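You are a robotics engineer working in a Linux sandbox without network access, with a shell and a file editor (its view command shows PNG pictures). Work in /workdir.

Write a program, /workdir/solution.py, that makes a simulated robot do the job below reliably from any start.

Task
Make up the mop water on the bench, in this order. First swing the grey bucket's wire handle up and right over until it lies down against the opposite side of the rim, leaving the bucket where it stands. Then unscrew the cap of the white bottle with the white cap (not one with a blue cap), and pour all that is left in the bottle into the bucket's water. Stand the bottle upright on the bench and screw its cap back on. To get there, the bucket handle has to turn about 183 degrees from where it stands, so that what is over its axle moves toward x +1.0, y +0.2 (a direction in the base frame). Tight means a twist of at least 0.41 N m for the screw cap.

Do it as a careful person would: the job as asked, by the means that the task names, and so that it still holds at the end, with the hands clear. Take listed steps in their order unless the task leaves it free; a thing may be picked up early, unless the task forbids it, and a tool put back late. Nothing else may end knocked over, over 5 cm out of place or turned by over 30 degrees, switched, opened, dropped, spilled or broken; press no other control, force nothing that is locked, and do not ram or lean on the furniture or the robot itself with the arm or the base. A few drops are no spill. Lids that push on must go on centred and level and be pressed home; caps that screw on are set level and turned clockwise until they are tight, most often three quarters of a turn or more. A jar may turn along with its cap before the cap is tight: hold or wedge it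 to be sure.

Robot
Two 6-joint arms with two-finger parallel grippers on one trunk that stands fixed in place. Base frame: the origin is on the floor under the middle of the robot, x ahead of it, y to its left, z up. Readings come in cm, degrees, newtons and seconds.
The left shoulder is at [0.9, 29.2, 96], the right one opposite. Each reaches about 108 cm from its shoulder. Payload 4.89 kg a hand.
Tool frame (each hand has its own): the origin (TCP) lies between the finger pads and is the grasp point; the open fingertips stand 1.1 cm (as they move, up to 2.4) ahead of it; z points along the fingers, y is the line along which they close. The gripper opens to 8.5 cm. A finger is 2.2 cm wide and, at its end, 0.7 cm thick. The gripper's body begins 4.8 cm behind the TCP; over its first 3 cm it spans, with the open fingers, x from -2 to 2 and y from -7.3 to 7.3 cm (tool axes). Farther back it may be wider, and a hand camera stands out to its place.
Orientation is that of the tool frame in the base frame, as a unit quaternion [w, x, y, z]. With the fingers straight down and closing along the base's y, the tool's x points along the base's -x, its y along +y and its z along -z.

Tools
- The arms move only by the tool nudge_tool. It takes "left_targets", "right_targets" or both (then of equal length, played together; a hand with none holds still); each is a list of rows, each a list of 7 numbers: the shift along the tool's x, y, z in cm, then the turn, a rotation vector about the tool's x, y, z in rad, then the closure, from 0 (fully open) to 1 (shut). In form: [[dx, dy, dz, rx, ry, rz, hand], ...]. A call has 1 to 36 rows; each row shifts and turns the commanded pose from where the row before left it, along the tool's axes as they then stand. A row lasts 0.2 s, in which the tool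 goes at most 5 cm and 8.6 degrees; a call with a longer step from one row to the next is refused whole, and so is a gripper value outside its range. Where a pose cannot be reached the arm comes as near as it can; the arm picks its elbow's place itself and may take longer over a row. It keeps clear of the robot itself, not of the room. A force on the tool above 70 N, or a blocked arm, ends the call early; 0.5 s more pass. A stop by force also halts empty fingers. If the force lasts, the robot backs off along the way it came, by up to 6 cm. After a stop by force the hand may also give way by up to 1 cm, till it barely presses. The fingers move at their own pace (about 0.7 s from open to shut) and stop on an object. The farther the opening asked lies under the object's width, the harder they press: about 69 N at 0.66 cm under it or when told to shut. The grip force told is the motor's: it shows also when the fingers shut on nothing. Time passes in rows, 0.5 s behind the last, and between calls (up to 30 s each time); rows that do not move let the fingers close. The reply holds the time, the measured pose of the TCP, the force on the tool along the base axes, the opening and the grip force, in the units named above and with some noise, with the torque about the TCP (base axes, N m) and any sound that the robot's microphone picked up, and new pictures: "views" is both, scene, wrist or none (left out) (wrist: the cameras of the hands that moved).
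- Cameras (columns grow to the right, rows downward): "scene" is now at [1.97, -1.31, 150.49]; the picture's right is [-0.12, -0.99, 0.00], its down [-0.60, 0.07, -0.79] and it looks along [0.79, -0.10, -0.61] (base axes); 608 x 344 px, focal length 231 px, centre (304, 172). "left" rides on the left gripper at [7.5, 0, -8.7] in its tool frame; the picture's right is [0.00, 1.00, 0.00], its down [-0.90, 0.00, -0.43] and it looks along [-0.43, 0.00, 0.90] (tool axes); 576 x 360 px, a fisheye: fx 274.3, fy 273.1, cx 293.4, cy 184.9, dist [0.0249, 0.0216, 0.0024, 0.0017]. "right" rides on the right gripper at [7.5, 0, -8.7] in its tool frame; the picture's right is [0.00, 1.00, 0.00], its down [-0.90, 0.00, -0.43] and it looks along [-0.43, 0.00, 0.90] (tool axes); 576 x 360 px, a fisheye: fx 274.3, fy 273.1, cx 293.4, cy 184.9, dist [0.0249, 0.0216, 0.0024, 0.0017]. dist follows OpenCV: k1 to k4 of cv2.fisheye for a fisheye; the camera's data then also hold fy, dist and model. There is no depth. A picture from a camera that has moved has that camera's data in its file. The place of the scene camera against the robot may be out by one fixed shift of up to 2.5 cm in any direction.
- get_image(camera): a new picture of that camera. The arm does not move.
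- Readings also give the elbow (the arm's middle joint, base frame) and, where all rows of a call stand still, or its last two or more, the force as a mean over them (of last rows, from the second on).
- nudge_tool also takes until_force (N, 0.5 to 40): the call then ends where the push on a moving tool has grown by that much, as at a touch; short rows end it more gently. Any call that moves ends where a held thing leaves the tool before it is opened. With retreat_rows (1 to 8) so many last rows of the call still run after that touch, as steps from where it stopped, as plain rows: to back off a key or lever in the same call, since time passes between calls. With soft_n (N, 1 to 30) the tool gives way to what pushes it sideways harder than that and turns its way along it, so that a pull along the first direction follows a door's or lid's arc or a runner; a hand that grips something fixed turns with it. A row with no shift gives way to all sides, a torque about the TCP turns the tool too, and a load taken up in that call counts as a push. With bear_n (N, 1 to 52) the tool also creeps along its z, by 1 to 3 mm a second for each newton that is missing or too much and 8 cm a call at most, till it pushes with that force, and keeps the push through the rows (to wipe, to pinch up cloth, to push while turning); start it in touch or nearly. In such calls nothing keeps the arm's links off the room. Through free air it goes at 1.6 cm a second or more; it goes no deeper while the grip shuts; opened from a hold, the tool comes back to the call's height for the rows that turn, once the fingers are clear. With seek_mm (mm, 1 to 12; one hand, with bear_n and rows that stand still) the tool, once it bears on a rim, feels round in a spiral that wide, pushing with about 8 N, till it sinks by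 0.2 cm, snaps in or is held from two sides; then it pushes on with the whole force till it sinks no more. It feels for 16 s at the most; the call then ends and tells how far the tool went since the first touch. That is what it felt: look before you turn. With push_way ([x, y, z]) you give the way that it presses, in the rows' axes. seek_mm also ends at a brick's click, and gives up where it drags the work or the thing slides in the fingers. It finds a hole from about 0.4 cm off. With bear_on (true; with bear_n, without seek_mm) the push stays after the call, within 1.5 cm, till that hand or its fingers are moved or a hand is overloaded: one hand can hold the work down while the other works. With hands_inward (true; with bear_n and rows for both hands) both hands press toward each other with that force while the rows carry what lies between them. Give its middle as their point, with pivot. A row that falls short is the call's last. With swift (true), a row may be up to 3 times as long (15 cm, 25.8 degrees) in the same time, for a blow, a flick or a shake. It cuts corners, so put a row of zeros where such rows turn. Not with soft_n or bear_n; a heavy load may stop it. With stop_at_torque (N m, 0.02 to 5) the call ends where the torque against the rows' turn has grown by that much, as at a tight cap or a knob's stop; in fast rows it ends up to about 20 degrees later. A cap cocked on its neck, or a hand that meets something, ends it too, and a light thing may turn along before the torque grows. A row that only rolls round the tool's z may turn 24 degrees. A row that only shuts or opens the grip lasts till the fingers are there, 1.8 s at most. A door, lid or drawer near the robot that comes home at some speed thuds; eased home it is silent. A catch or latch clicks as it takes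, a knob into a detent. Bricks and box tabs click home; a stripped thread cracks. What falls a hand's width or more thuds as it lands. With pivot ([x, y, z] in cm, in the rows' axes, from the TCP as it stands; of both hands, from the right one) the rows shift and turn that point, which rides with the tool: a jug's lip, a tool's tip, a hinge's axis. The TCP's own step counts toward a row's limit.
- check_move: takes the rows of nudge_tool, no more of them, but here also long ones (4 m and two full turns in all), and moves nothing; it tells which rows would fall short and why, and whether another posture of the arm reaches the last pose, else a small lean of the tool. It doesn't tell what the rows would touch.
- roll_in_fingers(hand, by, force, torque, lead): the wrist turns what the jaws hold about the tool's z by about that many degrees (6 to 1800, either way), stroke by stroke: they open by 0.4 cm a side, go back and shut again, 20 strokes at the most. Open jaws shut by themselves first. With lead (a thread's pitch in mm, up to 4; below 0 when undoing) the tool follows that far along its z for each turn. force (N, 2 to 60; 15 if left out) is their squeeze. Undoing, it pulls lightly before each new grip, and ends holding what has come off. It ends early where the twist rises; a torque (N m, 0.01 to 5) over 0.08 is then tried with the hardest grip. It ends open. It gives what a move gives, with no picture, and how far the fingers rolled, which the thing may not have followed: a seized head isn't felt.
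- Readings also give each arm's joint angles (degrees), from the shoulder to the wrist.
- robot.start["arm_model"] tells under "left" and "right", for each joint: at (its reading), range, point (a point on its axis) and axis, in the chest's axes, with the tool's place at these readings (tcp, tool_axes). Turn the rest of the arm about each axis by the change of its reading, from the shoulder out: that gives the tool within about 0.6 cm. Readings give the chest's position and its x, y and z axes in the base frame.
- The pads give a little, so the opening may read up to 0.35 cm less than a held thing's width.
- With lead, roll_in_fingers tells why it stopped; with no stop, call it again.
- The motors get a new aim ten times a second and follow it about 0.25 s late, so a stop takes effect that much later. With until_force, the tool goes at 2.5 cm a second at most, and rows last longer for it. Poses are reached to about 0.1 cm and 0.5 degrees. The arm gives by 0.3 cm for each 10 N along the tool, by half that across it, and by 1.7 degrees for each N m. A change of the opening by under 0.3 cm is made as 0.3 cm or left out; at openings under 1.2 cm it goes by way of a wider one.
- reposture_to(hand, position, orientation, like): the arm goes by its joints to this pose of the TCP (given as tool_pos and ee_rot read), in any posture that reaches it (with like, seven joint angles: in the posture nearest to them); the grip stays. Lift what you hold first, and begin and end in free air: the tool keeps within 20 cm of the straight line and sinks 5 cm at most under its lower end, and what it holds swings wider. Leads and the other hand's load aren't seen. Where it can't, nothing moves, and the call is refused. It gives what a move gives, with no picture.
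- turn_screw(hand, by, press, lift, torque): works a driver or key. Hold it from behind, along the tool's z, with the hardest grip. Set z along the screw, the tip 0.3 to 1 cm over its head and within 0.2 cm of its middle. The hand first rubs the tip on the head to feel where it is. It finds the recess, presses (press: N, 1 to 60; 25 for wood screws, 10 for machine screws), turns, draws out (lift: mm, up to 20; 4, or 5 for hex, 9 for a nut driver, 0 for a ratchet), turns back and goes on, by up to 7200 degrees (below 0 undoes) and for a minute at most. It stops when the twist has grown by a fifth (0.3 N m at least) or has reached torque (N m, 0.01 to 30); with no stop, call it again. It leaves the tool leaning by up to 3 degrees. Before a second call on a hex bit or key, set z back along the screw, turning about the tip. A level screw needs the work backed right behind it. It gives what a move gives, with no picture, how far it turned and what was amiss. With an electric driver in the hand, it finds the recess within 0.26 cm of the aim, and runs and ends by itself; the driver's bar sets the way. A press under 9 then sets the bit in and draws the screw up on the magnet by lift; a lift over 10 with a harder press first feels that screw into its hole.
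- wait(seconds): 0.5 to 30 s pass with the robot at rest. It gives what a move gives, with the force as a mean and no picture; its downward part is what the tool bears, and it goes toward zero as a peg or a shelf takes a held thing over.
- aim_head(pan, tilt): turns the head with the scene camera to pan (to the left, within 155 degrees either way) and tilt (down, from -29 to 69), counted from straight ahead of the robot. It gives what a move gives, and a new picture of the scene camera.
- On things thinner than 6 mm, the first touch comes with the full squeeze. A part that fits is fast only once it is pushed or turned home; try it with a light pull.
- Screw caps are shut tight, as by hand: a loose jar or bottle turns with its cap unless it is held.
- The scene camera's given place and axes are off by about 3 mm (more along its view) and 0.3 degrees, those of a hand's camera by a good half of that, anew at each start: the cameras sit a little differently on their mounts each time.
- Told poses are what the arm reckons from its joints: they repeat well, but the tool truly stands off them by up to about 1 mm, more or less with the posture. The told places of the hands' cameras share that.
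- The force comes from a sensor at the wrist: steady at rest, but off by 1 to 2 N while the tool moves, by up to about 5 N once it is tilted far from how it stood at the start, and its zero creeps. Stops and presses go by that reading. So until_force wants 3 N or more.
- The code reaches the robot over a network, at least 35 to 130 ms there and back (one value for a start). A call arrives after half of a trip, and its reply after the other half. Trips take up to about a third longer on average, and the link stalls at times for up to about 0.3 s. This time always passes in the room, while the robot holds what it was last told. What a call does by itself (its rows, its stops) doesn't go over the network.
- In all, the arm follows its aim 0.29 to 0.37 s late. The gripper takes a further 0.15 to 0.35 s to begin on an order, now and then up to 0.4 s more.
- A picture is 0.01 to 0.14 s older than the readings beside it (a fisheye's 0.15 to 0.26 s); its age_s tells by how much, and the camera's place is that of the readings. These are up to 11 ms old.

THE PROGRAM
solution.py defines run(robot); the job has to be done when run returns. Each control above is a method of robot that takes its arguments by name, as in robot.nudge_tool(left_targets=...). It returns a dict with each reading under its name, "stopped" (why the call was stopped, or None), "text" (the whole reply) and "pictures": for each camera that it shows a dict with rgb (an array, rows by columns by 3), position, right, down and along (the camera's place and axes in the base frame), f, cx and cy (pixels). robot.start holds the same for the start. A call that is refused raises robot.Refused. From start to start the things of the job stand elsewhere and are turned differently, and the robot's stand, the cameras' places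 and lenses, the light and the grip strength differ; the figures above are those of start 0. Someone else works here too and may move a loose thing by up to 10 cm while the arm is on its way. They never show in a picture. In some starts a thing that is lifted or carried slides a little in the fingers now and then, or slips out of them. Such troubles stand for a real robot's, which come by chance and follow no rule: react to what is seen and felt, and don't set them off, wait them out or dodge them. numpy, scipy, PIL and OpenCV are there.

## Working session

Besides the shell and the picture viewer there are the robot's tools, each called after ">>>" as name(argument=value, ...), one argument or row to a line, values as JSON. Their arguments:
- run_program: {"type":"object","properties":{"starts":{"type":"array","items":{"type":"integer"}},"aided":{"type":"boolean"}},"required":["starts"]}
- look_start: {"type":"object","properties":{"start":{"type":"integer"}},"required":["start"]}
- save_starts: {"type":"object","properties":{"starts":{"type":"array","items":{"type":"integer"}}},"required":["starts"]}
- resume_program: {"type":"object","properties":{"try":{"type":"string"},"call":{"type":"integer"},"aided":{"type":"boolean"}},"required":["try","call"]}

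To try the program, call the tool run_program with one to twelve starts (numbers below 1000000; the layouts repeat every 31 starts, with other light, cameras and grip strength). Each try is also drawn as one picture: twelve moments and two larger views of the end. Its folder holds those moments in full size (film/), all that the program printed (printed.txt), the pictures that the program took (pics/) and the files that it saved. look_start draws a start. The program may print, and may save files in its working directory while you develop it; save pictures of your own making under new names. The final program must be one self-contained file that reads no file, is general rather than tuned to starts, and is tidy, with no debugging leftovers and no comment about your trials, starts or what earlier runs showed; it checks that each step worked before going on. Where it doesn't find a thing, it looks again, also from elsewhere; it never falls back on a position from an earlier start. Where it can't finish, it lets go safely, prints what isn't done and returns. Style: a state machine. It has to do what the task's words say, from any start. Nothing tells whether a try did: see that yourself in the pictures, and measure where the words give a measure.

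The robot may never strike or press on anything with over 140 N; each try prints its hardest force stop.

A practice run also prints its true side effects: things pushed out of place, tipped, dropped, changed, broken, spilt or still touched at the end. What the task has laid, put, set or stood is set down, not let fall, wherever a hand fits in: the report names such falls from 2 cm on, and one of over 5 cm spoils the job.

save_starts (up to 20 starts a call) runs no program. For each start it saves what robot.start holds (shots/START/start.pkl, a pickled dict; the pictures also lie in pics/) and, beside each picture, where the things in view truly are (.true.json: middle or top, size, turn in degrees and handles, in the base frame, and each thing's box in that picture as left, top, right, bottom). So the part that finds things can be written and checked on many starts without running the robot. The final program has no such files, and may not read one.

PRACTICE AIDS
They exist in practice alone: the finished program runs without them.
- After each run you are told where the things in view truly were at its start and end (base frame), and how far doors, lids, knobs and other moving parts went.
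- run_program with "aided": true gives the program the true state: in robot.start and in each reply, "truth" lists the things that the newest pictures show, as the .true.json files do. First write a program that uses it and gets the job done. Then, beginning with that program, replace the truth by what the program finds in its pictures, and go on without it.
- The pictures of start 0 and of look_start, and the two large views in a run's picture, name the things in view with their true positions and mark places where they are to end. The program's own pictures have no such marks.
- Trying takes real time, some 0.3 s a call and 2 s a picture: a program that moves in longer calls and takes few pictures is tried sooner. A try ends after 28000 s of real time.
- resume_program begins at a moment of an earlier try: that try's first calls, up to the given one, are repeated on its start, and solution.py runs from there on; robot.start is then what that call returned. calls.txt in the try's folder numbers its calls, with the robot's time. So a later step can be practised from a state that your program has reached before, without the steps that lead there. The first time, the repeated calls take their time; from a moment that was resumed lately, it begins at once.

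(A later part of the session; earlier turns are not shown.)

```bash
cd /workdir && cat src/c_work.py
```

```text
def grid(centre, steps, counts):
    """Points round a centre, so many steps to either side along each axis."""
    lines = [c + step * np.arange(-count, count + 1) for c, step, count in zip(centre, steps, counts)]
    return np.stack(np.meshgrid(*lines, indexing="ij"), -1).reshape(-1, len(lines))


def peaks(places, scores, count, apart):
    """The best places that lie well apart."""
    found = []
    for _ in range(count):
        found.append(places[scores.argmax()])
        scores = np.where(np.linalg.norm(places - found[-1], axis=1) < apart, -9.0, scores)
    return found


def ring(radius, height, squareness=2.0, yaw=0.0, count=40):
    """A closed level curve round the origin: a circle or a rounded square."""
    angles = np.linspace(0, 360, count + 1)
    bulge = (np.abs(heading(angles)) ** squareness).sum(1, keepdims=True) ** (-1 / squareness)
    return radius * bulge * heading(angles + yaw) + height * UP


def outline(view, place, rings, count=48):
    """The closed curve that the camera sees round a convex thing at a place, in steps of equal length in the picture."""
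    corners = np.concatenate(rings)
    pixels = view.project(place + corners)
    hull = cv2.convexHull(pixels.astype(np.float32), returnPoints=False)[:, 0]
    hull = np.append(hull, hull[0])
    run = np.append(0, np.cumsum(np.linalg.norm(np.diff(pixels[hull], axis=0), axis=1)))
    return np.column_stack([np.interp(np.linspace(0, run[-1], count + 1), run, corners[hull, k]) for k in range(3)])


def support(views, shape, places, blur):
    """How well the edges in the views match a thing at each of the places. shape(view, place) gives its curves."""
    middle, at = places.mean(0), places[:, None]
    return np.mean([view.edges(at + curve[:-1], at + curve[1:], blur).mean(-1)
                    for view in views for curve in shape(view, middle)], 0)


def settle(views, shape, place, step, rise=0):
    """The place nearby where a thing matches best, and how well. It keeps its height unless rise is 1."""
    for size, blur in ((step, 1.8), (step / 2.5, 1.0), (step / 6, 0.7)):
        places = grid(place, [size] * 3, [3, 3, 3 * rise])
        scores = support(views, shape, places, blur)
        place = places[scores.argmax()]
    return place, scores.max()


def rim_shape(view, place):
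    return [ring(RIM_RADIUS + 0.1, BUCKET_HEIGHT - 0.5, count=72)]


def bucket_shape(view, place):
    top, under, widest, foot = (ring(*edge, count=72) for edge in BUCKET_EDGES)
    return [top, under, outline(view, place, [top, widest, foot], 96)]


def find_bucket(views, near):
    """The middle of the bucket's foot in a wide space round a place, and how well it matches."""
    places = grid(near, [1.5, 1.5, 2.0], [16, 26, 6])
    guesses = peaks(places, support(views, rim_shape, places, 3.0), 4, 5)
    return max((settle(views, bucket_shape, guess, 0.7, rise=1) for guess in guesses), key=lambda found: found[1])


def find_edge(views, bucket):
    """The x of the bench's front edge: where the light top begins in front of the bucket."""
    xs = bucket[0] - np.arange(5, 36, 0.25)
    places = np.stack(np.broadcast_arrays(xs[:, None], bucket[1] + np.arange(-60, 50, 2.0), bucket[2]), -1)
    steps = [np.where(view.seen(places) > 0.9, view.whiteness(places + 0.7 * AHEAD) - view.whiteness(places - 0.7 * AHEAD), 0)
             for view in views]
    return xs[np.clip(steps, -0.2, 0.4).mean((0, 2)).argmax()] - 1.0


def behind_rim(view, bucket, points):
    """Which points the bucket hides from the camera, or shows so near its lip and spout that these could pass for them."""
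    along = points[..., None, :] + np.arange(0.5, 20, 0.7)[:, None] * unit(view.eye - points)[..., None, :] - bucket
    under = BUCKET_HEIGHT - along[..., 2]
    return ((np.hypot(along[..., 0], along[..., 1]) < RIM_RADIUS + np.where(under < 0.8, 1.3, 0.1)) & (under > -0.3)).any(-1)


def grip_support(views, bucket, sides):
    """How plainly the handle's white grip shows, lying on each of the sides, in the view that shows it best."""
    out = heading(sides)[:, None]
    axis, scores = np.cross(UP, out), []
    middle = bucket + HANDLE_RADIUS * out + (BUCKET_HEIGHT - AXLE_UNDER_RIM + HANDLE_RADIUS * np.radians(HANDLE_REST)) * UP
    beyond = np.array([0.58, 0.66, 0.74])
    core = middle + np.concatenate([-beyond, np.linspace(-0.47, 0.47, 14), beyond])[:, None] * GRIP_LENGTH * axis
    for view in views:
        across = GRIP_RADIUS * unit(np.cross(axis, view.eye - core))
        shown = view.seen(core) * ~behind_rim(view, bucket, core)
        for line in (core + slack * across for slack in np.linspace(-0.7, 0.7, 9)):
            white = np.min([view.whiteness(line + s * across) for s in (-0.5, 0, 0.5)], 0)
            flanks = [np.clip(white - view.whiteness(line + s * across), -0.3, 0.3) for s in (-1.5, 1.5)]
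            borders = [view.edges(at - 0.2 * axis, at + 0.2 * axis, 1.0) for at in (line - across, line + across)]
            rod = shown * ((np.minimum(*flanks) + np.mean(flanks, 0)) / 0.6 + np.minimum(*borders))
            runs_on = np.maximum(rod[:, :3].mean(1), rod[:, -3:].mean(1))
            scores.append(rod[:, 3:-3].mean(1) - np.maximum(runs_on - 0.2, 0))
    return np.max(scores, 0)


def wire_support(views, bucket, bearings):
    """The evidence for the handle's wire at bearings all round the bucket: against it below 0, and 0 where no view shows."""
    core = bucket + HANDLE_RADIUS * heading(bearings) + (BUCKET_HEIGHT - AXLE_UNDER_RIM - 0.3) * UP
    run, total, count = heading(bearings + 90), 0, 0
    for view in views:
        across, scores = unit(np.cross(run, view.eye - core)), []
        for line in (core + slack * across for slack in np.linspace(-0.75, 0.75, 11)):
            flanks = [view.whiteness(line) - view.whiteness(line + s * across) for s in (-0.65, 0.65)]
            borders = [view.edges(at - 0.2 * run, at + 0.2 * run, 1.0) for at in (line - 0.3 * across, line + 0.3 * across)]
            scores.append(uniform_filter1d(np.clip(4 * np.minimum(*flanks), -0.4, 1) + np.minimum(*borders), 5, mode="wrap"))
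        shown = view.seen(core) * ~behind_rim(view, bucket, core)
        total, count = total + shown * (np.clip(np.max(scores, 0), 0, 1.2) - 0.55), count + shown
    return total / np.maximum(count, 1)


def find_handle(views, bucket):
    """The side on which the handle lies, and how many degrees that may be off."""
    sides = np.arange(0, 360, 1.5)
    spanned = np.abs(wrap(sides - sides[:, None])) < 89
    scores = spanned @ wire_support(views, bucket, sides) / 120 + 0.2 * np.maximum(grip_support(views, bucket, sides), 0.3)
    side = sides[scores.argmax()]
    return side, np.abs(wrap(sides[scores > scores.max() - 0.03] - side)).max()


def bottle_shape(yaw, capped):
    body = [ring(half, height, SQUARENESS, yaw) for half, height in BOTTLE_PROFILE]
    top = ring(CAP_RADIUS - 0.02, CAP_TOP - 0.15) if capped else ring(NECK_WIDTH / 2, MOUTH_HEIGHT, SQUARENESS, yaw)
    return lambda view, place: [outline(view, place, body, 72), top]


def cap_contrast(views, tops):
    """How much whiter than its surroundings a disc of the cap's size is at each of the places."""
    at, scores = tops[:, None], []
    for view in views:
        inside = np.sort(view.whiteness(at + ring(0.6 * CAP_RADIUS, 0, count=8)))[:, 2]
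        outside = np.sort(view.whiteness(at + ring(1.35 * CAP_RADIUS, 0, count=16)))[:, -5]
        scores.append(np.clip(inside - outside, -0.1, 0.2) / 0.2 * view.seen(tops))
    return np.mean(scores, 0)


def find_bottle(views, near, reach, capped=True):
    """The middle of the standing bottle's foot within reach of a place, the bearing of a face, and how well it matches."""
    step = np.clip(min(np.linalg.norm(view.eye - near) for view in views) / 120, 0.25, 0.5)
    places = grid(near, [step] * 3, [int(reach / step)] * 2 + [0])
    if capped:
        scores = cap_contrast(views, places + CAP_TOP * UP) + support(views, lambda *_: [ring(CAP_RADIUS, CAP_TOP, count=16)], places, 1.0)
    else:
        scores = support(views, lambda *_: [ring(BOTTLE_WIDTH / 2 + 0.2, 17.4)], places, 3.0)
    found = []
    for place in peaks(places, scores, 4, 1.5):
        yaws = np.arange(0, 90, 15)
        for spread in (9, 4):
            fits = [(*settle(views, bottle_shape(yaw, capped), place, step / 2), yaw) for yaw in yaws]
            place, score, yaw = max(fits, key=lambda fit: fit[1])
            yaws = yaw + np.array([-1, -0.5, 0, 0.5, 1]) * spread
        white = cap_contrast(views, place[None] + CAP_TOP * UP)[0] if capped else 0.5
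        found.append((place, yaw, score + 0.2 * (white - 0.5)))
    return max(found, key=lambda fit: fit[2])


def find_held_bottle(view, T):
    """The middle of the foot of the open bottle that is upright in the hand at T, and how well it matches."""
    yaw = bearing(T[:3, 2])
    parts = [[ring(half, height, SQUARENESS, yaw) for half, height in profile] for profile in (BOTTLE_PROFILE, NECK_PROFILE)]
    shape = lambda view, place: [outline(view, place, part, count) for part, count in zip(parts, (96, 32))]
    layers = [T[:3, 3] + grid([-height, 0, 0], [0.2, 0.2, 0.3], [2, 1, 7]) @ T[:3, :3].T for height in range(10, 20)]
    scores = np.concatenate([support([view], shape, places, 3.0) for places in layers])
    return settle([view], shape, np.concatenate(layers)[scores.argmax()], 0.15, rise=1)
```

```bash
cd /workdir && cat src/d_plans.py
```

```text
HOLD_HEIGHT = 13.0
PINCH_DEPTH = 1.5
CARRY_LIFT = 1.5
POUR_LIFT = 4.0
LOOK_LIFT = 10.0
POUR_TILT = 166.0
BOTTLE_SPHERES = [(4.2, 4.2), (7.5, 4.2), (11.0, 4.2), (15.0, 4.2), (19.5, 2.3)]


def looking(eye, target, flip):
    """The tool's pose that puts its camera at eye, with the target in the part of the picture that is free of fingers."""
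    R = axes(np.subtract(target, eye), -flip * UP) @ turn([0, 1, 0], 14)
    return pose(eye - R @ CAMERA_PLACE, R)


def watching(hand, flip):
    """Where a hand waits, out of the other's way, with the bench in its camera."""
    side = 1 if hand == "left" else -1
    return looking(np.array([32.0, 64 * side, 140]), [62, 8 * side, 100], flip)


def waiting_hull(body, hand):
    arm, flip = body.arm[hand], body.flip(hand)
    return arm.hull(arm.inverse(watching(hand, flip), flip), FULL_OPENING)


def fork_path(room, lean, skew, roll, overlap=1.2):
    """Poses and openings that slip one finger under the handle's grip with its tip overlap beyond the middle,
    lift the grip on it, cage it over the top and let it down on the other finger."""
    out = heading(room.handle_side)
    axis, s = np.cross(UP, out), np.radians(skew)
    way = lambda angle: np.cos(np.radians(angle)) * out + np.sin(np.radians(angle)) * UP
    angles = np.append([HANDLE_REST] * 2, np.linspace(HANDLE_REST, 184 - HANDLE_REST, 49))
    openings = np.interp(angles, [20, 50, 130, 160], [FULL_OPENING, 2.4, 2.4, FULL_OPENING])
    lifts = (openings / 2 - GRIP_RADIUS) * np.interp(angles, [60, 120], [1, -1])
    lifts[:2] -= [1.2, 0.6]
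    path = []
    for angle, opening, lift in zip(angles, openings, lifts):
        slope = np.interp(angle, [0, 180], [lean, 180 - lean])
        z, y = -np.cos(s) * way(slope) - np.sin(s) * axis, roll * way(slope + 90)
        depth = (overlap - HALF_FINGER * abs(np.sin(s))) / np.cos(s) - fingertip(opening)
        p = room.axle + HANDLE_RADIUS * way(angle) + 2 * np.sign(skew) * axis + depth * z + lift * roll * y
        path.append(pose(p, np.column_stack([np.cross(y, z), y, z])))
    return np.array(path), openings


def plan_swing(body, room):
    """The hand and the lean, skew and roll of its fingers that leave the most room for the swing."""
    best, choice = 0.0, None
    for hand, lean, skew, roll in product(body.arm, (45, 37), (0, -15, 15, -30, 30, -45, 45, -55, 55), (1, -1)):
        path, openings = fork_path(room, lean, skew, roll)
        path = np.array([backed(path[0], 9), path[0], *path[6::4], backed(path[-1], 7)])
        margin = body.margin(hand, path, opening=FULL_OPENING, fingers=False, others=waiting_hull(body, body.OTHER[hand]))
        score = min(margin, 1.0) + 0.1 * min(margin, 4.0) - 0.004 * abs(skew) - 0.01 * abs(lean - 45)
        if score > best:
            best, choice = score, (hand, lean, skew, roll)
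    if choice is None:
        raise Trouble("no hand can swing the handle")
    return choice


def holding(foot, direction):
    """The left hand's pose, level, round the standing bottle."""
    return pose(foot + HOLD_HEIGHT * UP, axes(heading(direction), UP))


def pinching(cap, direction, pitch=0.0):
    """The right hand's pose with its fingertips round the middle of a level cap: from above, leaning by pitch."""
    z = np.sin(np.radians(pitch)) * heading(direction) - np.cos(np.radians(pitch)) * UP
    return pose(cap - PINCH_DEPTH * z, axes(z, -heading(direction)))


def cap_over(foot, lift=0.0):
    """The middle of the cap of the standing bottle, or a place above it."""
    return foot + (CAP_TOP - CAP_HEIGHT / 2 + lift) * UP


def bottle_load(T, foot):
    """Spheres round the bottle that stands at foot, in the axes of a tool at T."""
    spheres = np.array([(*(foot + height * UP), radius) for height, radius in BOTTLE_SPHERES])
    return placed(np.linalg.inv(T), spheres)


def pour_path(room, direction, sense):
    """Poses that tip the bottle over to one side with its mouth above the middle of the bucket."""
    tilts = np.linspace(0, POUR_TILT, 57)
    heights = np.interp(tilts, [0, 30, 90, 135, POUR_TILT], [18.0, 17.0, 11.0, 12.5, 13.5])
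    forward = heading(direction)
    path = []
    for tilt, height in zip(tilts, heights):
        R = axes(forward, UP) @ turn([0, 0, 1], sense * tilt)
        mouth = (MOUTH_HEIGHT - HOLD_HEIGHT) * R[:, 0] + sense * R[:, 1] + forward
        path.append(pose(room.bucket + (BUCKET_HEIGHT + height) * UP - mouth * [1, 1, 0], R))


def plan_pour(body, room, foot, direction, others):
    """Corners of a way out from under the right hand and up to the bucket, and the pouring path; None if there is none."""
    stand = holding(foot, direction)
    options = dict(flip=-1, opening=BOTTLE_WIDTH, load=bottle_load(stand, foot), bottle=False, others=others)
    best, choice, lifted = 0.0, None, shifted(stand, POUR_LIFT * UP)
    for toward, sense in product((-30, -15, -45, 0), (1, -1)):
        path = pour_path(room, toward, sense)
        pouring = min(2.5, body.margin("left", path[::4], **options))
        for back, aside in product((13, 17), (0, -20, 20, -40)):
            out = shifted(lifted, -back * heading(direction + aside))
            over_bench = 0.15 * np.clip(out[0, 3] - room.edge, 0, 5)
            if pouring > 0.5 and pouring + over_bench > best:
                way = [lifted, out, shifted(out, (path[0, 2, 3] - out[2, 3]) * UP), path[0]]
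                margin = min(pouring, body.margin("left", through(way, 3, 6), **options))
                if margin > 0.5 and margin + over_bench > best:
                    best, choice = margin + over_bench, (way, path)
    return choice


def station(body, foot, directions):
    """How easily the right hand works the cap of a bottle at foot while the left holds it from each of the directions,
    and the hull of the right arm as it waits above."""
    left, right = body.arm["left"], body.arm["right"]
    low, high = right.inverse(np.array([pinching(cap_over(foot, lift), 0) for lift in (0, LOOK_LIFT)]), 1)
    low[5] = high[5] = 0
    turning = np.array([(*low[:5], roll) for roll in range(-180, 180, 30)])
    above = min(right.ease(np.array([low, high])) / 3, body.gap("right", turning, opening=5.0, bottle=False, others=NOBODY))
    paths = np.array([[backed(T, 11), backed(T, 5), T] for T in (holding(foot, d) for d in directions)])
    margins = body.margin("left", paths, flip=-1, opening=FULL_OPENING, bottle=False, others=right.hull(low, 5.0)[:29])
    return np.minimum(margins, above), right.hull(high, CAP_WIDTH)


def plan_hold(body, room):
    """The direction, square to two faces, from which the left hand can hold the bottle where it stands; else None."""
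    directions = [d for d in wrap(room.bottle_yaw + np.arange(0, 360, 90)) if -95 < d < 25]
    if directions and room.bottle[0] > room.edge + 6 and np.linalg.norm(room.bottle - room.bucket) > RIM_RADIUS + 7:
        margins, waiting = station(body, room.bottle, directions)
        for margin, direction in sorted(zip(margins, directions), reverse=True):
            if margin > 1.2 and plan_pour(body, room, room.bottle, direction, waiting):
                return direction
    return None


def plan_shift(body, room):
    """Corners of the right hand's way as it carries the bottle by its cap to a place where the left hand can hold it."""
    spots = np.array([(room.edge + depth, y, room.top) for depth in (8, 11, 14, 17) for y in room.bucket[1] - np.arange(14, 38, 2)])
    directions, options = np.arange(-75, 1, 10), []
    for spot in spots[np.linalg.norm(spots - room.bucket, axis=1) > RIM_RADIUS + 9]:
        margins, waiting = station(body, spot, directions)
        merits = np.minimum(margins, 4) + 0.1 * (spot[0] - room.edge) - 0.03 * np.linalg.norm(spot - room.bottle)
        options += [(merit, spot, d, waiting) for merit, margin, d in zip(merits, margins, directions) if margin > 2]
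    for _, spot, direction, waiting in sorted(options, key=lambda option: -option[0]):
        way = plan_carry(body, room, spot, wrap(direction - room.bottle_yaw, 90))
        if way and plan_pour(body, room, spot, direction, waiting):
            return way
    raise Trouble("there is no place where both hands reach the bottle")


def plan_carry(body, room, spot, twist):
    """The least leaning grip on the cap, and the corners from there to the spot with the bottle turned by twist."""
    for pitch, direction, bow in product((0, 15, 30, 45), (0, 25, -25, 50), (0, 6)):
        start = pinching(cap_over(room.bottle), direction - twist / 2, pitch)
        end = pinching(cap_over(spot), direction + twist / 2, pitch)
        middle = shifted(pinching(cap_over((room.bottle + spot) / 2), direction, pitch), [0, -bow, 0])
        way = [start, *(shifted(T, CARRY_LIFT * UP) for T in (start, middle, end)), end]
        ends = np.array([[backed(T, LOOK_LIFT), T] for T in (start, end)])
        if (body.margin("right", ends, opening=FULL_OPENING, bottle=False).min() > 2 and
                body.margin("right", through(way[1:-1], 3, 6), opening=CAP_WIDTH, bottle=False,
                            load=bottle_load(start, room.bottle)) > 1.2):
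            return way
    return None
```

```bash
cd /workdir && cat src/e_job.py; cat dev/a2.py; cat dev/build.sh
```

```text
WORK_AREA = np.array([66.0, 0.0, 86.0])
CAP_OPENING = 6.0
TIGHT_TORQUE = 0.8
MOST_TRIES = 5


class Job:
    """The state machine: each state does one step, checks it and returns the next state."""

    STEPS = {"swung": "swinging the bucket's handle over", "poured": "pouring the bottle out",
             "closed": "screwing the cap back on"}

    def __init__(self, robot):
        self.room = Room()
        self.body = Body(robot, self.room)
        self.done = set()
        self.views, self.overlaps = [], cycle((1.2, 1.7, 0.8))
        self.goal_side = self.direction = self.stand = self.way = self.path = self.cap_top = None
        self.cap_off = self.lifted = False

    # Looking

    def look(self, hand, target, distance, direction, dips=(50, 40, 60)):
        """A picture of a place, looking about in a direction and well down, from a pose that the hand gets to easily."""
        body = self.body
        for aside, dip in product((0, -20, 20, -40, 40), dips):
            sight = unit(heading(direction + aside) - np.tan(np.radians(dip)) * UP)
            goal = looking(target - distance * sight, target, body.flip(hand))
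            if body.margin(hand, goal[None]) > 3.5:
                body.travel(hand, goal)
                return [body.picture(hand)]
        return []

    def withdraw(self, hand):
        self.body.travel(hand, watching(hand, self.body.flip(hand)))

    def sight_bottle(self, views, reach, least=0.42):
        """Whether the views show the bottle standing within reach of where it was; its place is noted if so."""
        if not views:
            return False
        foot, yaw, score = find_bottle(views, self.room.bottle, reach, not self.cap_off)
        if score > least:
            self.room.bottle, self.room.bottle_yaw = foot, yaw
        return score > least

    def still_there(self):
        before = self.room.bottle
        return self.sight_bottle([self.body.picture("right")], 12) and np.linalg.norm(self.room.bottle - before) < 1.5

    def hover(self, angle):
        above = pinching(cap_over(self.room.bottle, LOOK_LIFT), 0)
        self.body.travel("right", self.body.rolled("right", above, angle))

    def aim_at_neck(self):
        """The right hand's pose round the screwed-on cap, from two opposite pictures, whose errors cancel."""
        body, views = self.body, []
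        for angle in (-90, 90):
            body.spin("right", angle)
            views.append(body.picture("right"))
        body.spin("right", 0)
        if not self.sight_bottle(views, 4, least=0.25):
            raise Trouble("the bottle's neck is not in sight")
        return pose(cap_over(self.room.bottle, PINCH_DEPTH), body.aim["right"][:3, :3])

    def held_foot(self):
        """Where the foot of the bottle in the left hand is: the bottle may have slid."""
        T = self.body.pose("left")
        foot, score = find_held_bottle(self.body.picture("left"), T)
        return foot if score > 0.18 else T[:3, 3] - HOLD_HEIGHT * UP

    # Feeling

    def feel_cap(self, pinch):
        """The height of the cap's top, felt with the shut fingers. They end open above it."""
        body = self.body
        above = shifted(pinch, 3.2 * UP)
        body.go("right", above, step=1.5)
        body.grip("right", 0)
        if not body.move("right", pinch, step=0.15, until_force=4):
            raise Trouble("the cap is not under the fingers")
        top = body.pose("right")[2, 3] - fingertip(0)
        body.go("right", above, step=1.0)
        body.grip("right", CAP_OPENING)
        return top

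    def set_down(self, hand, height):
        """Lower what is about so high above the bench till it bears, and open the fingers."""
        body = self.body
        if not body.move(hand, shifted(body.aim[hand], -(height + 1.5) * UP), step=0.3, until_force=5):
            raise Trouble("the bottle does not come to rest on the bench")
        body.grip(hand, FULL_OPENING if hand == "left" else CAP_OPENING)

    def grip_bottle(self):
        self.body.grip("left", 0)
        if not self.body.holds("left", BOTTLE_WIDTH):
            raise Trouble("the left hand has no hold of the bottle")

    def grip_afresh(self):
        """Stand the open bottle on the bench under the left hand and take it again at the right height."""
        body, foot = self.body, self.held_foot()
        self.set_down("left", foot[2] - self.room.top)
        body.go("left", pose([*foot[:2], self.stand[2, 3]], body.aim["left"][:3, :3]), step=1.0)
        self.grip_bottle()

    def let_go(self, hand):
        """Leave what the hand holds standing, and draw the hand back if it is near anything."""
        body = self.body
        if body.holds(hand, CAP_WIDTH) or body.holds(hand, BOTTLE_WIDTH):
            self.set_down(hand, POUR_LIFT)
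        if body.gap(hand, body.joints(hand)[None]) < 3:
            body.move(hand, backed(body.aim[hand], LOOK_LIFT), step=1.2, until_force=15)
        body.grip(hand, FULL_OPENING)

    # The states: the handle

    def survey(self):
        room = self.room
        for shift in (0, 28, -28):
            middle = WORK_AREA + [0, shift, 0]
            self.views = [view for hand, y in (("left", 9), ("right", -9))
                          for view in self.look(hand, middle + [0, y, 18], 52, -3 * y)]
            bucket, score = find_bucket(self.views, middle) if self.views else (None, 0)
            if score > 0.4:
                room.bucket, room.top, room.edge = bucket, bucket[2], find_edge(self.views, bucket)
                room.bottle = find_bottle(self.views, bucket + [4, -35, 0], 32)[0]
                return self.find_handle
        raise Trouble("the bucket is not in sight")

    def find_handle(self):
        """See on which side the handle lies. Where the rim hides it, look from further round."""
        room, sides = self.room, np.arange(0, 360, 1.5)
        scores = grip_support(self.views, room.bucket, sides)
        for hand, side, direction in (("right", -20, 80), ("left", 20, -80), ("right", -110, 20), ("left", 110, -20)):
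            if scores.max() < 0.9:
                self.withdraw(Body.OTHER[hand])
                views = self.look(hand, room.axle + 24 * heading(side), 28, direction, (55, 45, 65))
                scores = np.maximum(scores, grip_support(views, room.bucket, sides)) if views else scores
        if scores.max() < 0.65:
            raise Trouble("the bucket's handle is not in sight")
        room.handle_side = sides[scores.argmax()]
        if self.goal_side is None:
            self.goal_side = room.handle_side + 180
        if abs(wrap(room.handle_side - self.goal_side)) > 90:
            return self.swing_handle
        self.done.add("swung")
        return self.find_bottle

    def swing_handle(self):
        body, room = self.body, self.room
        hand, *lie = plan_swing(body, room)
        self.withdraw(body.OTHER[hand])
        body.travel(hand, backed(fork_path(room, *lie)[0][0], 9))
        close = [body.picture(hand)]
        if settle(close, bucket_shape, room.bucket, 0.4, rise=1)[1] < 0.2:
            return self.survey
        room.bucket = settle(self.views + close, bucket_shape, room.bucket, 0.4, rise=1)[0]
        path, openings = fork_path(room, *lie, overlap=next(self.overlaps))
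        body.go(hand, backed(path[0], 9), path[0], step=1.0, until_force=6)
        for part, force in ((slice(1, 12), 7), (slice(12, 31), 12), (slice(31, None), 12)):
            if body.follow(hand, path[part], openings[part], until_force=force):
                break
        body.go(hand, backed(body.aim[hand], 7), step=1.5)
        body.grip(hand, FULL_OPENING)
        return self.survey

    # The states: getting hold of the bottle

    def find_bottle(self):
        if not self.sight_bottle(self.look("right", cap_over(self.room.bottle), 30, 0, (65, 55, 45)), 14):
            return self.search_bottle
        self.direction = plan_hold(self.body, self.room)
        return self.shift_bottle if self.direction is None else self.hold_bottle

    def search_bottle(self):
        room = self.room
        for hand, aside in (("right", -30), ("right", -58), ("right", -5), ("left", 30)):
            self.withdraw(Body.OTHER[hand])
            middle = np.array([room.edge + 20, room.bucket[1] + aside, room.top])
            views = self.look(hand, middle + 12 * UP, 50, 0, (60, 50))
            foot, _, score = find_bottle(views, middle, 24) if views else (None, None, 0)
            if score > 0.42:
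                room.bottle = foot
                return self.find_bottle
        raise Trouble("no standing bottle with a white cap is in sight")

    def shift_bottle(self):
        """Carry the closed bottle by its cap to where both hands reach it."""
        body, room = self.body, self.room
        self.withdraw("left")
        planned, way = room.bottle, plan_shift(body, room)
        body.grip("right", CAP_OPENING)
        body.travel("right", backed(way[0], LOOK_LIFT))
        if not self.still_there():
            return self.find_bottle
        way[:2] = [shifted(T, room.bottle - planned) for T in way[:2]]
        body.go("right", backed(way[0], 4), step=1.5)
        body.go("right", way[0], step=0.5, until_force=6)
        body.grip("right", 0)
        if not body.holds("right", CAP_WIDTH):
            raise Trouble("the right hand has no hold of the cap")
        stopped = body.move("right", way[1], step=0.4) or body.move("right", *way[2:-1], step=1.0, angle=4.0)
        room.bottle = room.bottle + (body.aim["right"] - way[0])[:3, 3] * [1, 1, 0]
        if stopped:
            raise Trouble("carrying the bottle was cut short: " + stopped)
        self.set_down("right", CARRY_LIFT)
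        body.go("right", backed(body.aim["right"], LOOK_LIFT), step=1.5)
        if not self.sight_bottle([body.picture("right")], 8):
            return self.find_bottle
        self.direction = plan_hold(body, room)
        return self.shift_bottle if self.direction is None else self.hold_bottle

    def hold_bottle(self):
        body, room = self.body, self.room
        body.grip("right", CAP_OPENING)
        self.hover(-90)
        body.bend_wrist("left", -1)
        body.travel("left", backed(holding(room.bottle, self.direction), 11))
        if not self.still_there():
            self.withdraw("left")
            return self.find_bottle
        self.stand = holding(room.bottle, self.direction)
        body.go("left", backed(self.stand, 7), step=1.5)
        body.go("left", self.stand, step=0.7, until_force=6)
        self.grip_bottle()
        return self.unscrew_cap

    # The states: opening, pouring and closing

    def unscrew_cap(self):
        body, room = self.body, self.room
        pinch = self.aim_at_neck()
        top = self.feel_cap(pinch)
        if self.cap_top is None:
            self.cap_top = top
            room.top = room.bottle[2] = top - CAP_TOP
        pinch[2, 3] = top - CAP_HEIGHT / 2 + PINCH_DEPTH
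        body.go("right", pinch, step=0.5, until_force=8)
        body.grip("right", 0)
        if not body.holds("right", CAP_WIDTH):
            raise Trouble("the right hand has no hold of the cap")
        if not any("come off" in body.roll("right", by=-900, force=50, lead=-3) for _ in range(3)):
            raise Trouble("the cap does not come off")
        body.go("right", shifted(body.aim["right"], 2.5 * UP), step=0.4, until_force=12)
        self.cap_off = True
        body.go("right", pose(cap_over(room.bottle, PINCH_DEPTH + LOOK_LIFT), body.aim["right"][:3, :3]), step=1.5)
        body.spin("right", 0)
        return self.seat_cap if "poured" in self.done else self.lift_bottle

    def lift_bottle(self):
        body, room = self.body, self.room
        plan = plan_pour(body, room, self.stand[:3, 3] - HOLD_HEIGHT * UP, self.direction, body.hull("right"))
        if plan is None:
            raise Trouble("the left hand finds no way to pour")
        self.way, self.path = plan
        self.lifted = True
        body.go("left", self.way[0], step=0.5)
        body.go("left", self.way[1], step=1.5)
        foot = self.held_foot()
        if foot[2] < room.top + POUR_LIFT - 1.5 and foot[0] > room.edge + 3.5:
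            self.grip_afresh()
            body.go("left", self.way[1], step=0.5)
        body.go("left", *self.way[2:], step=2.5, angle=5.0)
        return self.pour

    def pour(self):
        body = self.body
        body.rest(1.5)
        full = body.force("left")[2]
        body.go("left", *self.path[1:], step=4.9, angle=8.4)
        weights = []
        while len(weights) < 3 or (len(weights) < 10 and weights[-1] - weights[-3] > 0.3):
            body.rest(2)
            weights.append(body.force("left")[2])
        body.go("left", *self.path[-3::-2], step=4.9, angle=8.4)
        body.rest(1.5)
        if body.force("left")[2] - full < 0.3 and "tipped" not in self.done:
            self.done.add("tipped")
            return self.pour
        self.done.add("poured")
        return self.stand_bottle

    def stand_bottle(self):
        body = self.body
        if body.aim["left"][2, 0] < 0.99:
            body.go("left", self.path[0], step=2.5, angle=5.0)
        slid = max(0, body.pose("left")[2, 3] - HOLD_HEIGHT - self.held_foot()[2])
        low = [shifted(T, slid * UP) for T in self.way[:2]]
        if body.aim["left"][2, 3] > low[1][2, 3] + 5:
            body.go("left", self.way[2], shifted(low[1], 3 * UP), step=2.5, angle=5.0)
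        body.go("left", *low[::-1], step=1.0, until_force=8)
        self.grip_afresh()
        self.lifted = False
        return self.seat_cap if "poured" in self.done else self.lift_bottle

    def seat_cap(self):
        body = self.body
        if not body.holds("right", CAP_WIDTH):
            raise Trouble("the cap has left the right hand")
        pinch = self.aim_at_neck()
        seated = lambda: body.pose("right")[2, 3] < pinch[2, 3] + 1.1
        body.go("right", shifted(pinch, 3.0 * UP), step=1.5)
        body.move("right", shifted(pinch, -0.3 * UP), step=0.25, until_force=5)
        for width in (4, 8):
            if not seated() and body.holds("right", CAP_WIDTH):
                body.follow("right", [body.aim["right"]] * 10, bear_n=10, seek_mm=width)
        if not seated() or not body.holds("right", CAP_WIDTH):
            raise Trouble("the cap does not go over the neck")
        self.cap_off = False
        body.grip("right", CAP_WIDTH + 1.2)
        body.go("right", shifted(body.aim["right"], (pinch[2, 3] + 0.3 - body.aim["right"][2, 3]) * UP), step=0.5)
        return self.tighten_cap

    def tighten_cap(self):
        body = self.body
        pinch = body.aim["right"]
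        tight = any("torque asked" in body.roll("right", by=720, force=30, lead=3, torque=TIGHT_TORQUE) for _ in range(2))
        body.grip("right", CAP_OPENING)
        home = self.feel_cap(pose(pinch[:3, 3], body.aim["right"][:3, :3])) < self.cap_top + 0.15
        self.hover(0)
        if not (tight and home):
            return self.unscrew_cap
        self.done.add("closed")
        return self.finish

    # The states: ending, and going on after a trouble

    def finish(self):
        body = self.body
        body.grip("left", FULL_OPENING)
        body.go("left", backed(body.aim["left"], 11), step=1.2)
        if not self.sight_bottle([body.picture("right")], 5):
            print("The closed bottle is not seen standing where it was put.")
        for hand in body.arm:
            self.withdraw(hand)
        return None

    def recover(self):
        """Pick the job up again from what the hands still hold."""
        body = self.body
        if not self.cap_off:
            for hand in ("right", "left"):
                self.let_go(hand)
            if "closed" in self.done:
                return None
            self.withdraw("left")
            return self.find_bottle if "swung" in self.done else self.survey
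        if not body.holds("left", BOTTLE_WIDTH):
            return self.give_up
        if self.lifted:
            return self.stand_bottle
        if body.holds("right", CAP_WIDTH):
            body.go("right", pose(cap_over(self.room.bottle, PINCH_DEPTH + LOOK_LIFT), body.aim["right"][:3, :3]), step=1.0)
        elif "poured" in self.done:
            return self.give_up
        return self.seat_cap if "poured" in self.done else self.lift_bottle

    def give_up(self):
        for hand in ("right", "left"):
            self.let_go(hand)
        return None


def run(robot):
    job, tries = Job(robot), Counter()
    state = job.survey
    while state:
        tries[state] += 1
        if tries[state] > MOST_TRIES and state != job.recover:
            state = job.give_up
        try:
            state = state()
        except (Trouble, robot.Refused) as trouble:
            print("%s: %s" % (state.__name__, trouble))
            state = None if state == job.give_up else job.give_up if state == job.recover else job.recover
    missing = [words for step, words in Job.STEPS.items() if step not in job.done]
    print("Not done: " + "; ".join(missing) if missing else "The mop water is made up.")
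_run=run
def _wrap(name):
    f=getattr(Job,name)
    def g(self,*a,**k):
        print('=====',name); _TAG[0]=name
        return f(self,*a,**k)
    g.__name__=name; setattr(Job,name,g)
for _n in [n for n in vars(Job) if n in 'survey find_handle swing_handle find_bottle search_bottle shift_bottle hold_bottle unscrew_cap lift_bottle pour stand_bottle seat_cap tighten_cap finish recover give_up regain_bottle fetch_cap turn_cap_over raise_bottle'.split()]: _wrap(_n)
def _say(name):
    f=globals()[name]
    def g(*a,**k):
        r=f(*a,**k)
        if name=='grip_support': print('  >',name,np.round(r.max(),2),a[2][r.argmax()])
        else: print('  >',name,r)
        return r
    globals()[name]=g
for _n in ('find_bucket','find_edge','find_bottle','find_held_bottle','grip_support','plan_swing','plan_hold'): _say(_n)
_settle=settle
def settle(views,shape,*a,**k):
    r=_settle(views,shape,*a,**k)
    if shape is bucket_shape and a[1]<0.5: print('  > settle',len(views),r)
    return r
_feel=Job.feel_cap
def _feel2(self,p):
    r=_feel(self,p); print('  > felt',r); return r
Job.feel_cap=_feel2
_rec=Job.recover
def _rec2(self):
    for c in ('scene','left','right'): self.body.robot.get_image(camera=c)
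    return _rec(self)
_rec2.__name__='recover'; Job.recover=_rec2
_pour=Job.lift_bottle
def _pour2(self):
    _TAG[0]='prelift'; self.body.robot.get_image(camera='scene'); return _pour(self)
_pour2.__name__='lift_bottle'; Job.lift_bottle=_pour2
def run(robot):
    _run(Spy(robot)); print(' '*3000)
#!/bin/bash
cd /workdir; cat src/a_geom.py src/b_motion.py $(ls src/c_*.py src/d_*.py src/e_*.py 2>/dev/null) dev/harness.py "$@" > solution.py; python3 -m py_compile solution.py
```

```bash
cd /workdir && cat dev/harness.py dev/a3.py dev/data.py dev/per.py dev/v16.py dev/cat.py; ls runs; ls runs/018* | head -40
```

```text
import pickle as _pickle
np.set_printoptions(precision=2, suppress=True, linewidth=200)


_MODEL = {'left': {'at': [17.78, -10.15, 0.0, 62.44, 52.29, 90.0, 17.78], 'range': [[-170.0, 170.0], [-95.0, 112.0], [0.0, 0.0], [2.0, 164.0], [-66.0, 273.0], [-170.0, 170.0], [-175.0, 175.0]], 'point': [[6.0, 42.0, 0.0], [1.79, 28.86, 0.0], [1.79, 28.86, 0.0], [-1.34, 43.62, 41.84], [28.19, 34.15, 65.81], [24.31, 22.05, 65.81], [33.83, 19.0, 55.81]], 'axis': [[0.0, 0.0, -1.0], [0.3054, 0.9522, 0.0], [0.0, 0.0, 0.0], [0.3054, 0.9522, 0.0], [-0.3054, -0.9522, 0.0], [0.9522, -0.3054, -0.0001], [0.0001, 0.0, 1.0]], 'slides': [False, False, False, False, False, False, False], 'tcp': [33.83, 19.0, 41.6], 'tool_axes': [[-1.0, 0.0, 0.0001], [0.0, 1.0, 0.0], [-0.0001, 0.0, -1.0]]}, 'right': {'at': [25.04, -2.02, 0.0, 55.56, 53.53, 89.99, 25.05], 'range': [[-170.0, 170.0], [-95.0, 112.0], [0.0, 0.0], [2.0, 164.0], [-66.0, 273.0], [-170.0, 170.0], [-175.0, 175.0]], 'point': [[6.0, -42.0, 0.0], [0.16, -29.5, 0.0], [0.16, -29.5, 0.0], [4.35, -42.0, 42.47], [32.92, -28.65, 65.76], [27.54, -17.14, 65.76], [36.6, -12.91, 55.76]], 'axis': [[0.0, 0.0, 1.0], [-0.4233, 0.906, 0.0], [0.0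, 0.0, 0.0], [-0.4233, 0.906, 0.0], [0.4233, -0.906, 0.0], [-0.906, -0.4233, 0.0003], [-0.0003, 0.0001, -1.0]], 'slides': [False, False, False, False, False, False, False], 'tcp': [36.59, -12.91, 41.56], 'tool_axes': [[-1.0, 0.0001, 0.0003], [0.0001, 1.0, 0.0001], [-0.0003, 0.0001, -1.0]]}}


_TAG=['']; _LOG=[]
def tag(t): _TAG[0]=t; print('==',t)
class Spy:
    def __init__(self, robot, verbose=True):
        self._r = robot; self.start = robot.start; self.Refused = robot.Refused; self.n = 0; self.verbose = verbose; self.last=robot.start
        if 'arm_model' not in self.start: self.start = dict(self.start, arm_model=_MODEL); print('(model added)')
        self.truth = {t['name']: t for t in robot.start.get('truth', [])}

    def __getattr__(self, name):
        f = getattr(self._r, name)

        def call(**kw):
            rep = f(**kw); self.n += 1
            now={t['name']: t for t in rep.get('truth', []) or []}; self.truth.update(now)
            if 'left_tool_pos' in rep: self.last=rep
            hs = [h for h in ('left', 'right') if h + '_targets' in kw or kw.get('hand') == h]
            if name == 'wait': hs = ['left', 'right']
            opts = {k: v for k, v in kw.items() if not k.endswith('targets') and k not in ('views', 'position', 'orientation', 'like')}
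            s = f"   #{self.n} {name[:5]} {opts if opts else ''} t={rep.get('t')}"
            for h in hs:
                s += f" {h[0].upper()}x{len(kw.get(h + '_targets', []))} p={rep[h + '_tool_pos']} F={rep[h + '_force']} T={rep[h + '_wrist_torque']} w={rep[h + '_grip_width']} g={rep[h + '_grip_force']} q={[round(a) for a in rep[h + '_joint angles']]}".replace(', ',',')
            known = ('t:', 'left_', 'right_', 'chest', 'head pan', 'stops so far', 'left joints allow', 'right joints allow','taken')
            extra = [l for l in rep.get('text', '').split('\n') if l and not l.startswith(known)]
            if rep.get('stopped'): s += ' STOP: ' + str(rep['stopped'])
            if extra: s += ' || ' + ' | '.join(e for e in extra if e != rep.get('stopped'))[:600]
            if name=='get_image':
                c=kw['camera']
                _LOG.append(dict(n=self.n,tag=_TAG[0],camera=c,position=np.array(rep['pictures'][c]['position']).tolist(),truth=dict(self.truth),now=list(now),
                                 reading={k:v for k,v in self.last.items() if k.startswith(('left_','right_'))}))
                _pickle.dump(_LOG,open('log.pkl','wb'))
                for k,t in now.items():
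                    if k=='bucket handle': s+=f" H{t['now']}"
                    elif k in ('bucket','neutral cleaner bottle','screw cap'): s+=f" {k.split()[-1]}{t['centre']} y{t['yaw']} t{t['tilt']}".replace(', ',',')
            if self.verbose and not (name=="wait" and kw["seconds"]==0.5): print(s)
            return rep
        return call
_run=run
def _wrap(name):
    f=getattr(Job,name)
    def g(self,*a,**k):
        print('=====',name); _TAG[0]=name
        return f(self,*a,**k)
    g.__name__=name; setattr(Job,name,g)
for _n in [n for n in vars(Job) if n in 'survey find_handle swing_handle find_bottle search_bottle shift_bottle hold_bottle unscrew_cap lift_bottle pour stand_bottle seat_cap tighten_cap finish recover give_up regain_bottle fetch_cap turn_cap_over raise_bottle'.split()]: _wrap(_n)
def _say(name):
    f=globals()[name]
    def g(*a,**k):
        r=f(*a,**k)
        if name=='grip_support': print('  >',name,np.round(r.max(),2),a[2][r.argmax()])
        else: print('  >',name,r)
        return r
    globals()[name]=g
for _n in ('find_bucket','find_edge','find_bottle','find_held_bottle','grip_support','plan_swing','plan_hold'): _say(_n)
_settle=settle
def settle(views,shape,*a,**k):
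    r=_settle(views,shape,*a,**k)
    if shape is bucket_shape and a[1]<0.5: print('  > settle',len(views),r)
    return r
_feel=Job.feel_cap
def _feel2(self,p):
    r=_feel(self,p); print('  > felt',r); return r
Job.feel_cap=_feel2
_rec=Job.recover
def _rec2(self):
    for c in ('scene','left','right'): self.body.robot.get_image(camera=c)
    return _rec(self)
_rec2.__name__='recover'; Job.recover=_rec2
_pour=Job.lift_bottle
def _pour2(self):
    _TAG[0]='prelift'; self.body.robot.get_image(camera='scene'); return _pour(self)
_pour2.__name__='lift_bottle'; Job.lift_bottle=_pour2
def run(robot):
    _run(Spy(robot)); print(' '*3000)
Job.find_bottle=lambda self: None
import pickle,glob,json,os,numpy as np,cv2
from cam import loadpic
def items(pattern,tags=None,camera=None):
    out=[]
    for d in sorted(glob.glob('/workdir/runs/'+pattern)):
        if not os.path.exists(d+'/log.pkl'): continue
        js=[(f,json.load(open(f))) for f in sorted(glob.glob(d+'/pics/*.json')) if 'true' not in f and '/000_' not in f]
        k=0
        for e in pickle.load(open(d+'/log.pkl','rb')):
            while not (js[k][0].endswith(e['camera']+'.json') and np.allclose(js[k][1]['position'],e['position'],atol=0.02)): k+=1
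            e=dict(e,file=js[k][0].replace('.json','.png'),run=os.path.basename(d)); k+=1
            if (tags is None or e['tag'] in tags) and camera in (None,e['camera']): out.append(e)
    return out
if __name__=='__main__':
    import sys
    print(' '.join(e['file'] for e in items(sys.argv[1],sys.argv[2].split(','),sys.argv[3] if len(sys.argv)>3 else None)))
import glob,sys,time,pickle
for f in sorted(glob.glob('/workdir/src/[a-d]_*.py')): exec(compile(open(f).read(),f,'exec'))
from data import items
from cam import loadpic,save
from truth import load,truth
from rooms import EDG
np.set_printoptions(precision=2,suppress=True,linewidth=200)
_S=load(0); ARMS={h:Arm(_S,h) for h in ('left','right')}
def hidden(rd):
    return np.concatenate([ARMS[h].hull(np.array(rd[h+'_joint angles'])[Arm.JOINTS],rd[h+'_grip_width']) for h in ARMS])
def view(e,mask=True):
    p=loadpic(e['file']); h=e['camera']; rd=e['reading']; v=View(p,ARMS[h].hull(np.array(rd[h+'_joint angles'])[Arm.JOINTS],rd[h+'_grip_width'])); v.rgb=p['rgb']; return v
def foot(e,name='neutral cleaner bottle'): return np.array([*e['truth'][name]['centre'][:2],86.0])
def draw(v,pts,im=None,sc=2,col=(255,0,0)):
    if im is None: im=cv2.resize(v.rgb,None,fx=sc,fy=sc,interpolation=cv2.INTER_CUBIC)
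    for u in v.project(pts).reshape(-1,2):
        if np.abs(u).max()<5000: cv2.circle(im,tuple(int(round(a)) for a in (u+0.5)*sc-0.5),1,col,-1)
    return im
from per import *
from v13 import side_of
for r in sorted({e['run'] for e in items('019*')})+sorted({e['run'] for e in items('017*')}):
    es=[e for e in items(r) if e['camera']!='scene' and e['tag'] in('survey','find_handle','swing_handle')][:9]
    o=r; vs=[]; last=None
    for k,e in enumerate(es):
        if e['tag']=='survey' and last!='survey': vs=[]; o+=f' || {wrap(side_of(e)):.0f}:'
        vs.append(view(e)); last=e['tag']
        if len(vs)==2: b,sc=find_bucket(vs,np.array([66,0,86.])); o+=f' {np.abs(b-foot(e,"bucket")).max():.1f}'
        if len(vs)>=2: s,d=find_handle(vs,b); o+=f' {e["tag"][:2]} {wrap(s-side_of(e)):.0f}±{d:.0f}'
    print(o,flush=True)
import sys, cv2, numpy as np
# usage: cat.py scale ncol files...
sc=float(sys.argv[1]); n=int(sys.argv[2]); ims=[]
for f in sys.argv[3:]:
    crop=None
    if '@' in f: f,c=f.split('@'); crop=[int(a) for a in c.split(',')]
    im=cv2.imread(f)
    if crop: im=im[crop[1]:crop[3],crop[0]:crop[2]]
    im=cv2.resize(im,None,fx=sc,fy=sc,interpolation=cv2.INTER_CUBIC)
    cv2.putText(im,'/'.join(f.split('/')[-3:]).replace('pics/',''),(3,14),0,0.5,(0,255,255),1)
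    ims.append(im)
H=max(i.shape[0] for i in ims); W=max(i.shape[1] for i in ims)
ims=[cv2.copyMakeBorder(i,0,H-i.shape[0],0,W-i.shape[1],0) for i in ims]
while len(ims)%n: ims.append(np.zeros_like(ims[0]))
cv2.imwrite('/workdir/dev/m.png',np.vstack([np.hstack(ims[i:i+n]) for i in range(0,len(ims),n)]))
003_start1
004_start1
005_start1
006_start1
007_start1
008_start1
009_start1
010_start1
011_start2
011_start8
012_start8
013_start2
013_start8
014_start2
014_start8
015_start0
015_start1
015_start15
015_start16
015_start22
015_start25
016_start0
016_start15
016_start22
016_start8
017_start11
017_start13
017_start20
017_start22
017_start25
017_start27
017_start29
017_start3
017_start36
017_start46
017_start47
017_start9
018_start100
018_start108
018_start118
018_start124
019_start100
019_start101
019_start104
019_start106
019_start108
019_start109
019_start115
019_start118
019_start124
019_start139
019_start149
019_start155
runs/018_start100:
calls.txt
film
film.png
log.pkl
pics
printed.txt
solution.py

runs/018_start108:
calls.txt
film
film.png
log.pkl
pics
printed.txt
solution.py

runs/018_start118:
calls.txt
film
film.png
log.pkl
pics
printed.txt
solution.py

runs/018_start124:
calls.txt
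film
film.png
log.pkl
pics
printed.txt
solution.py
```

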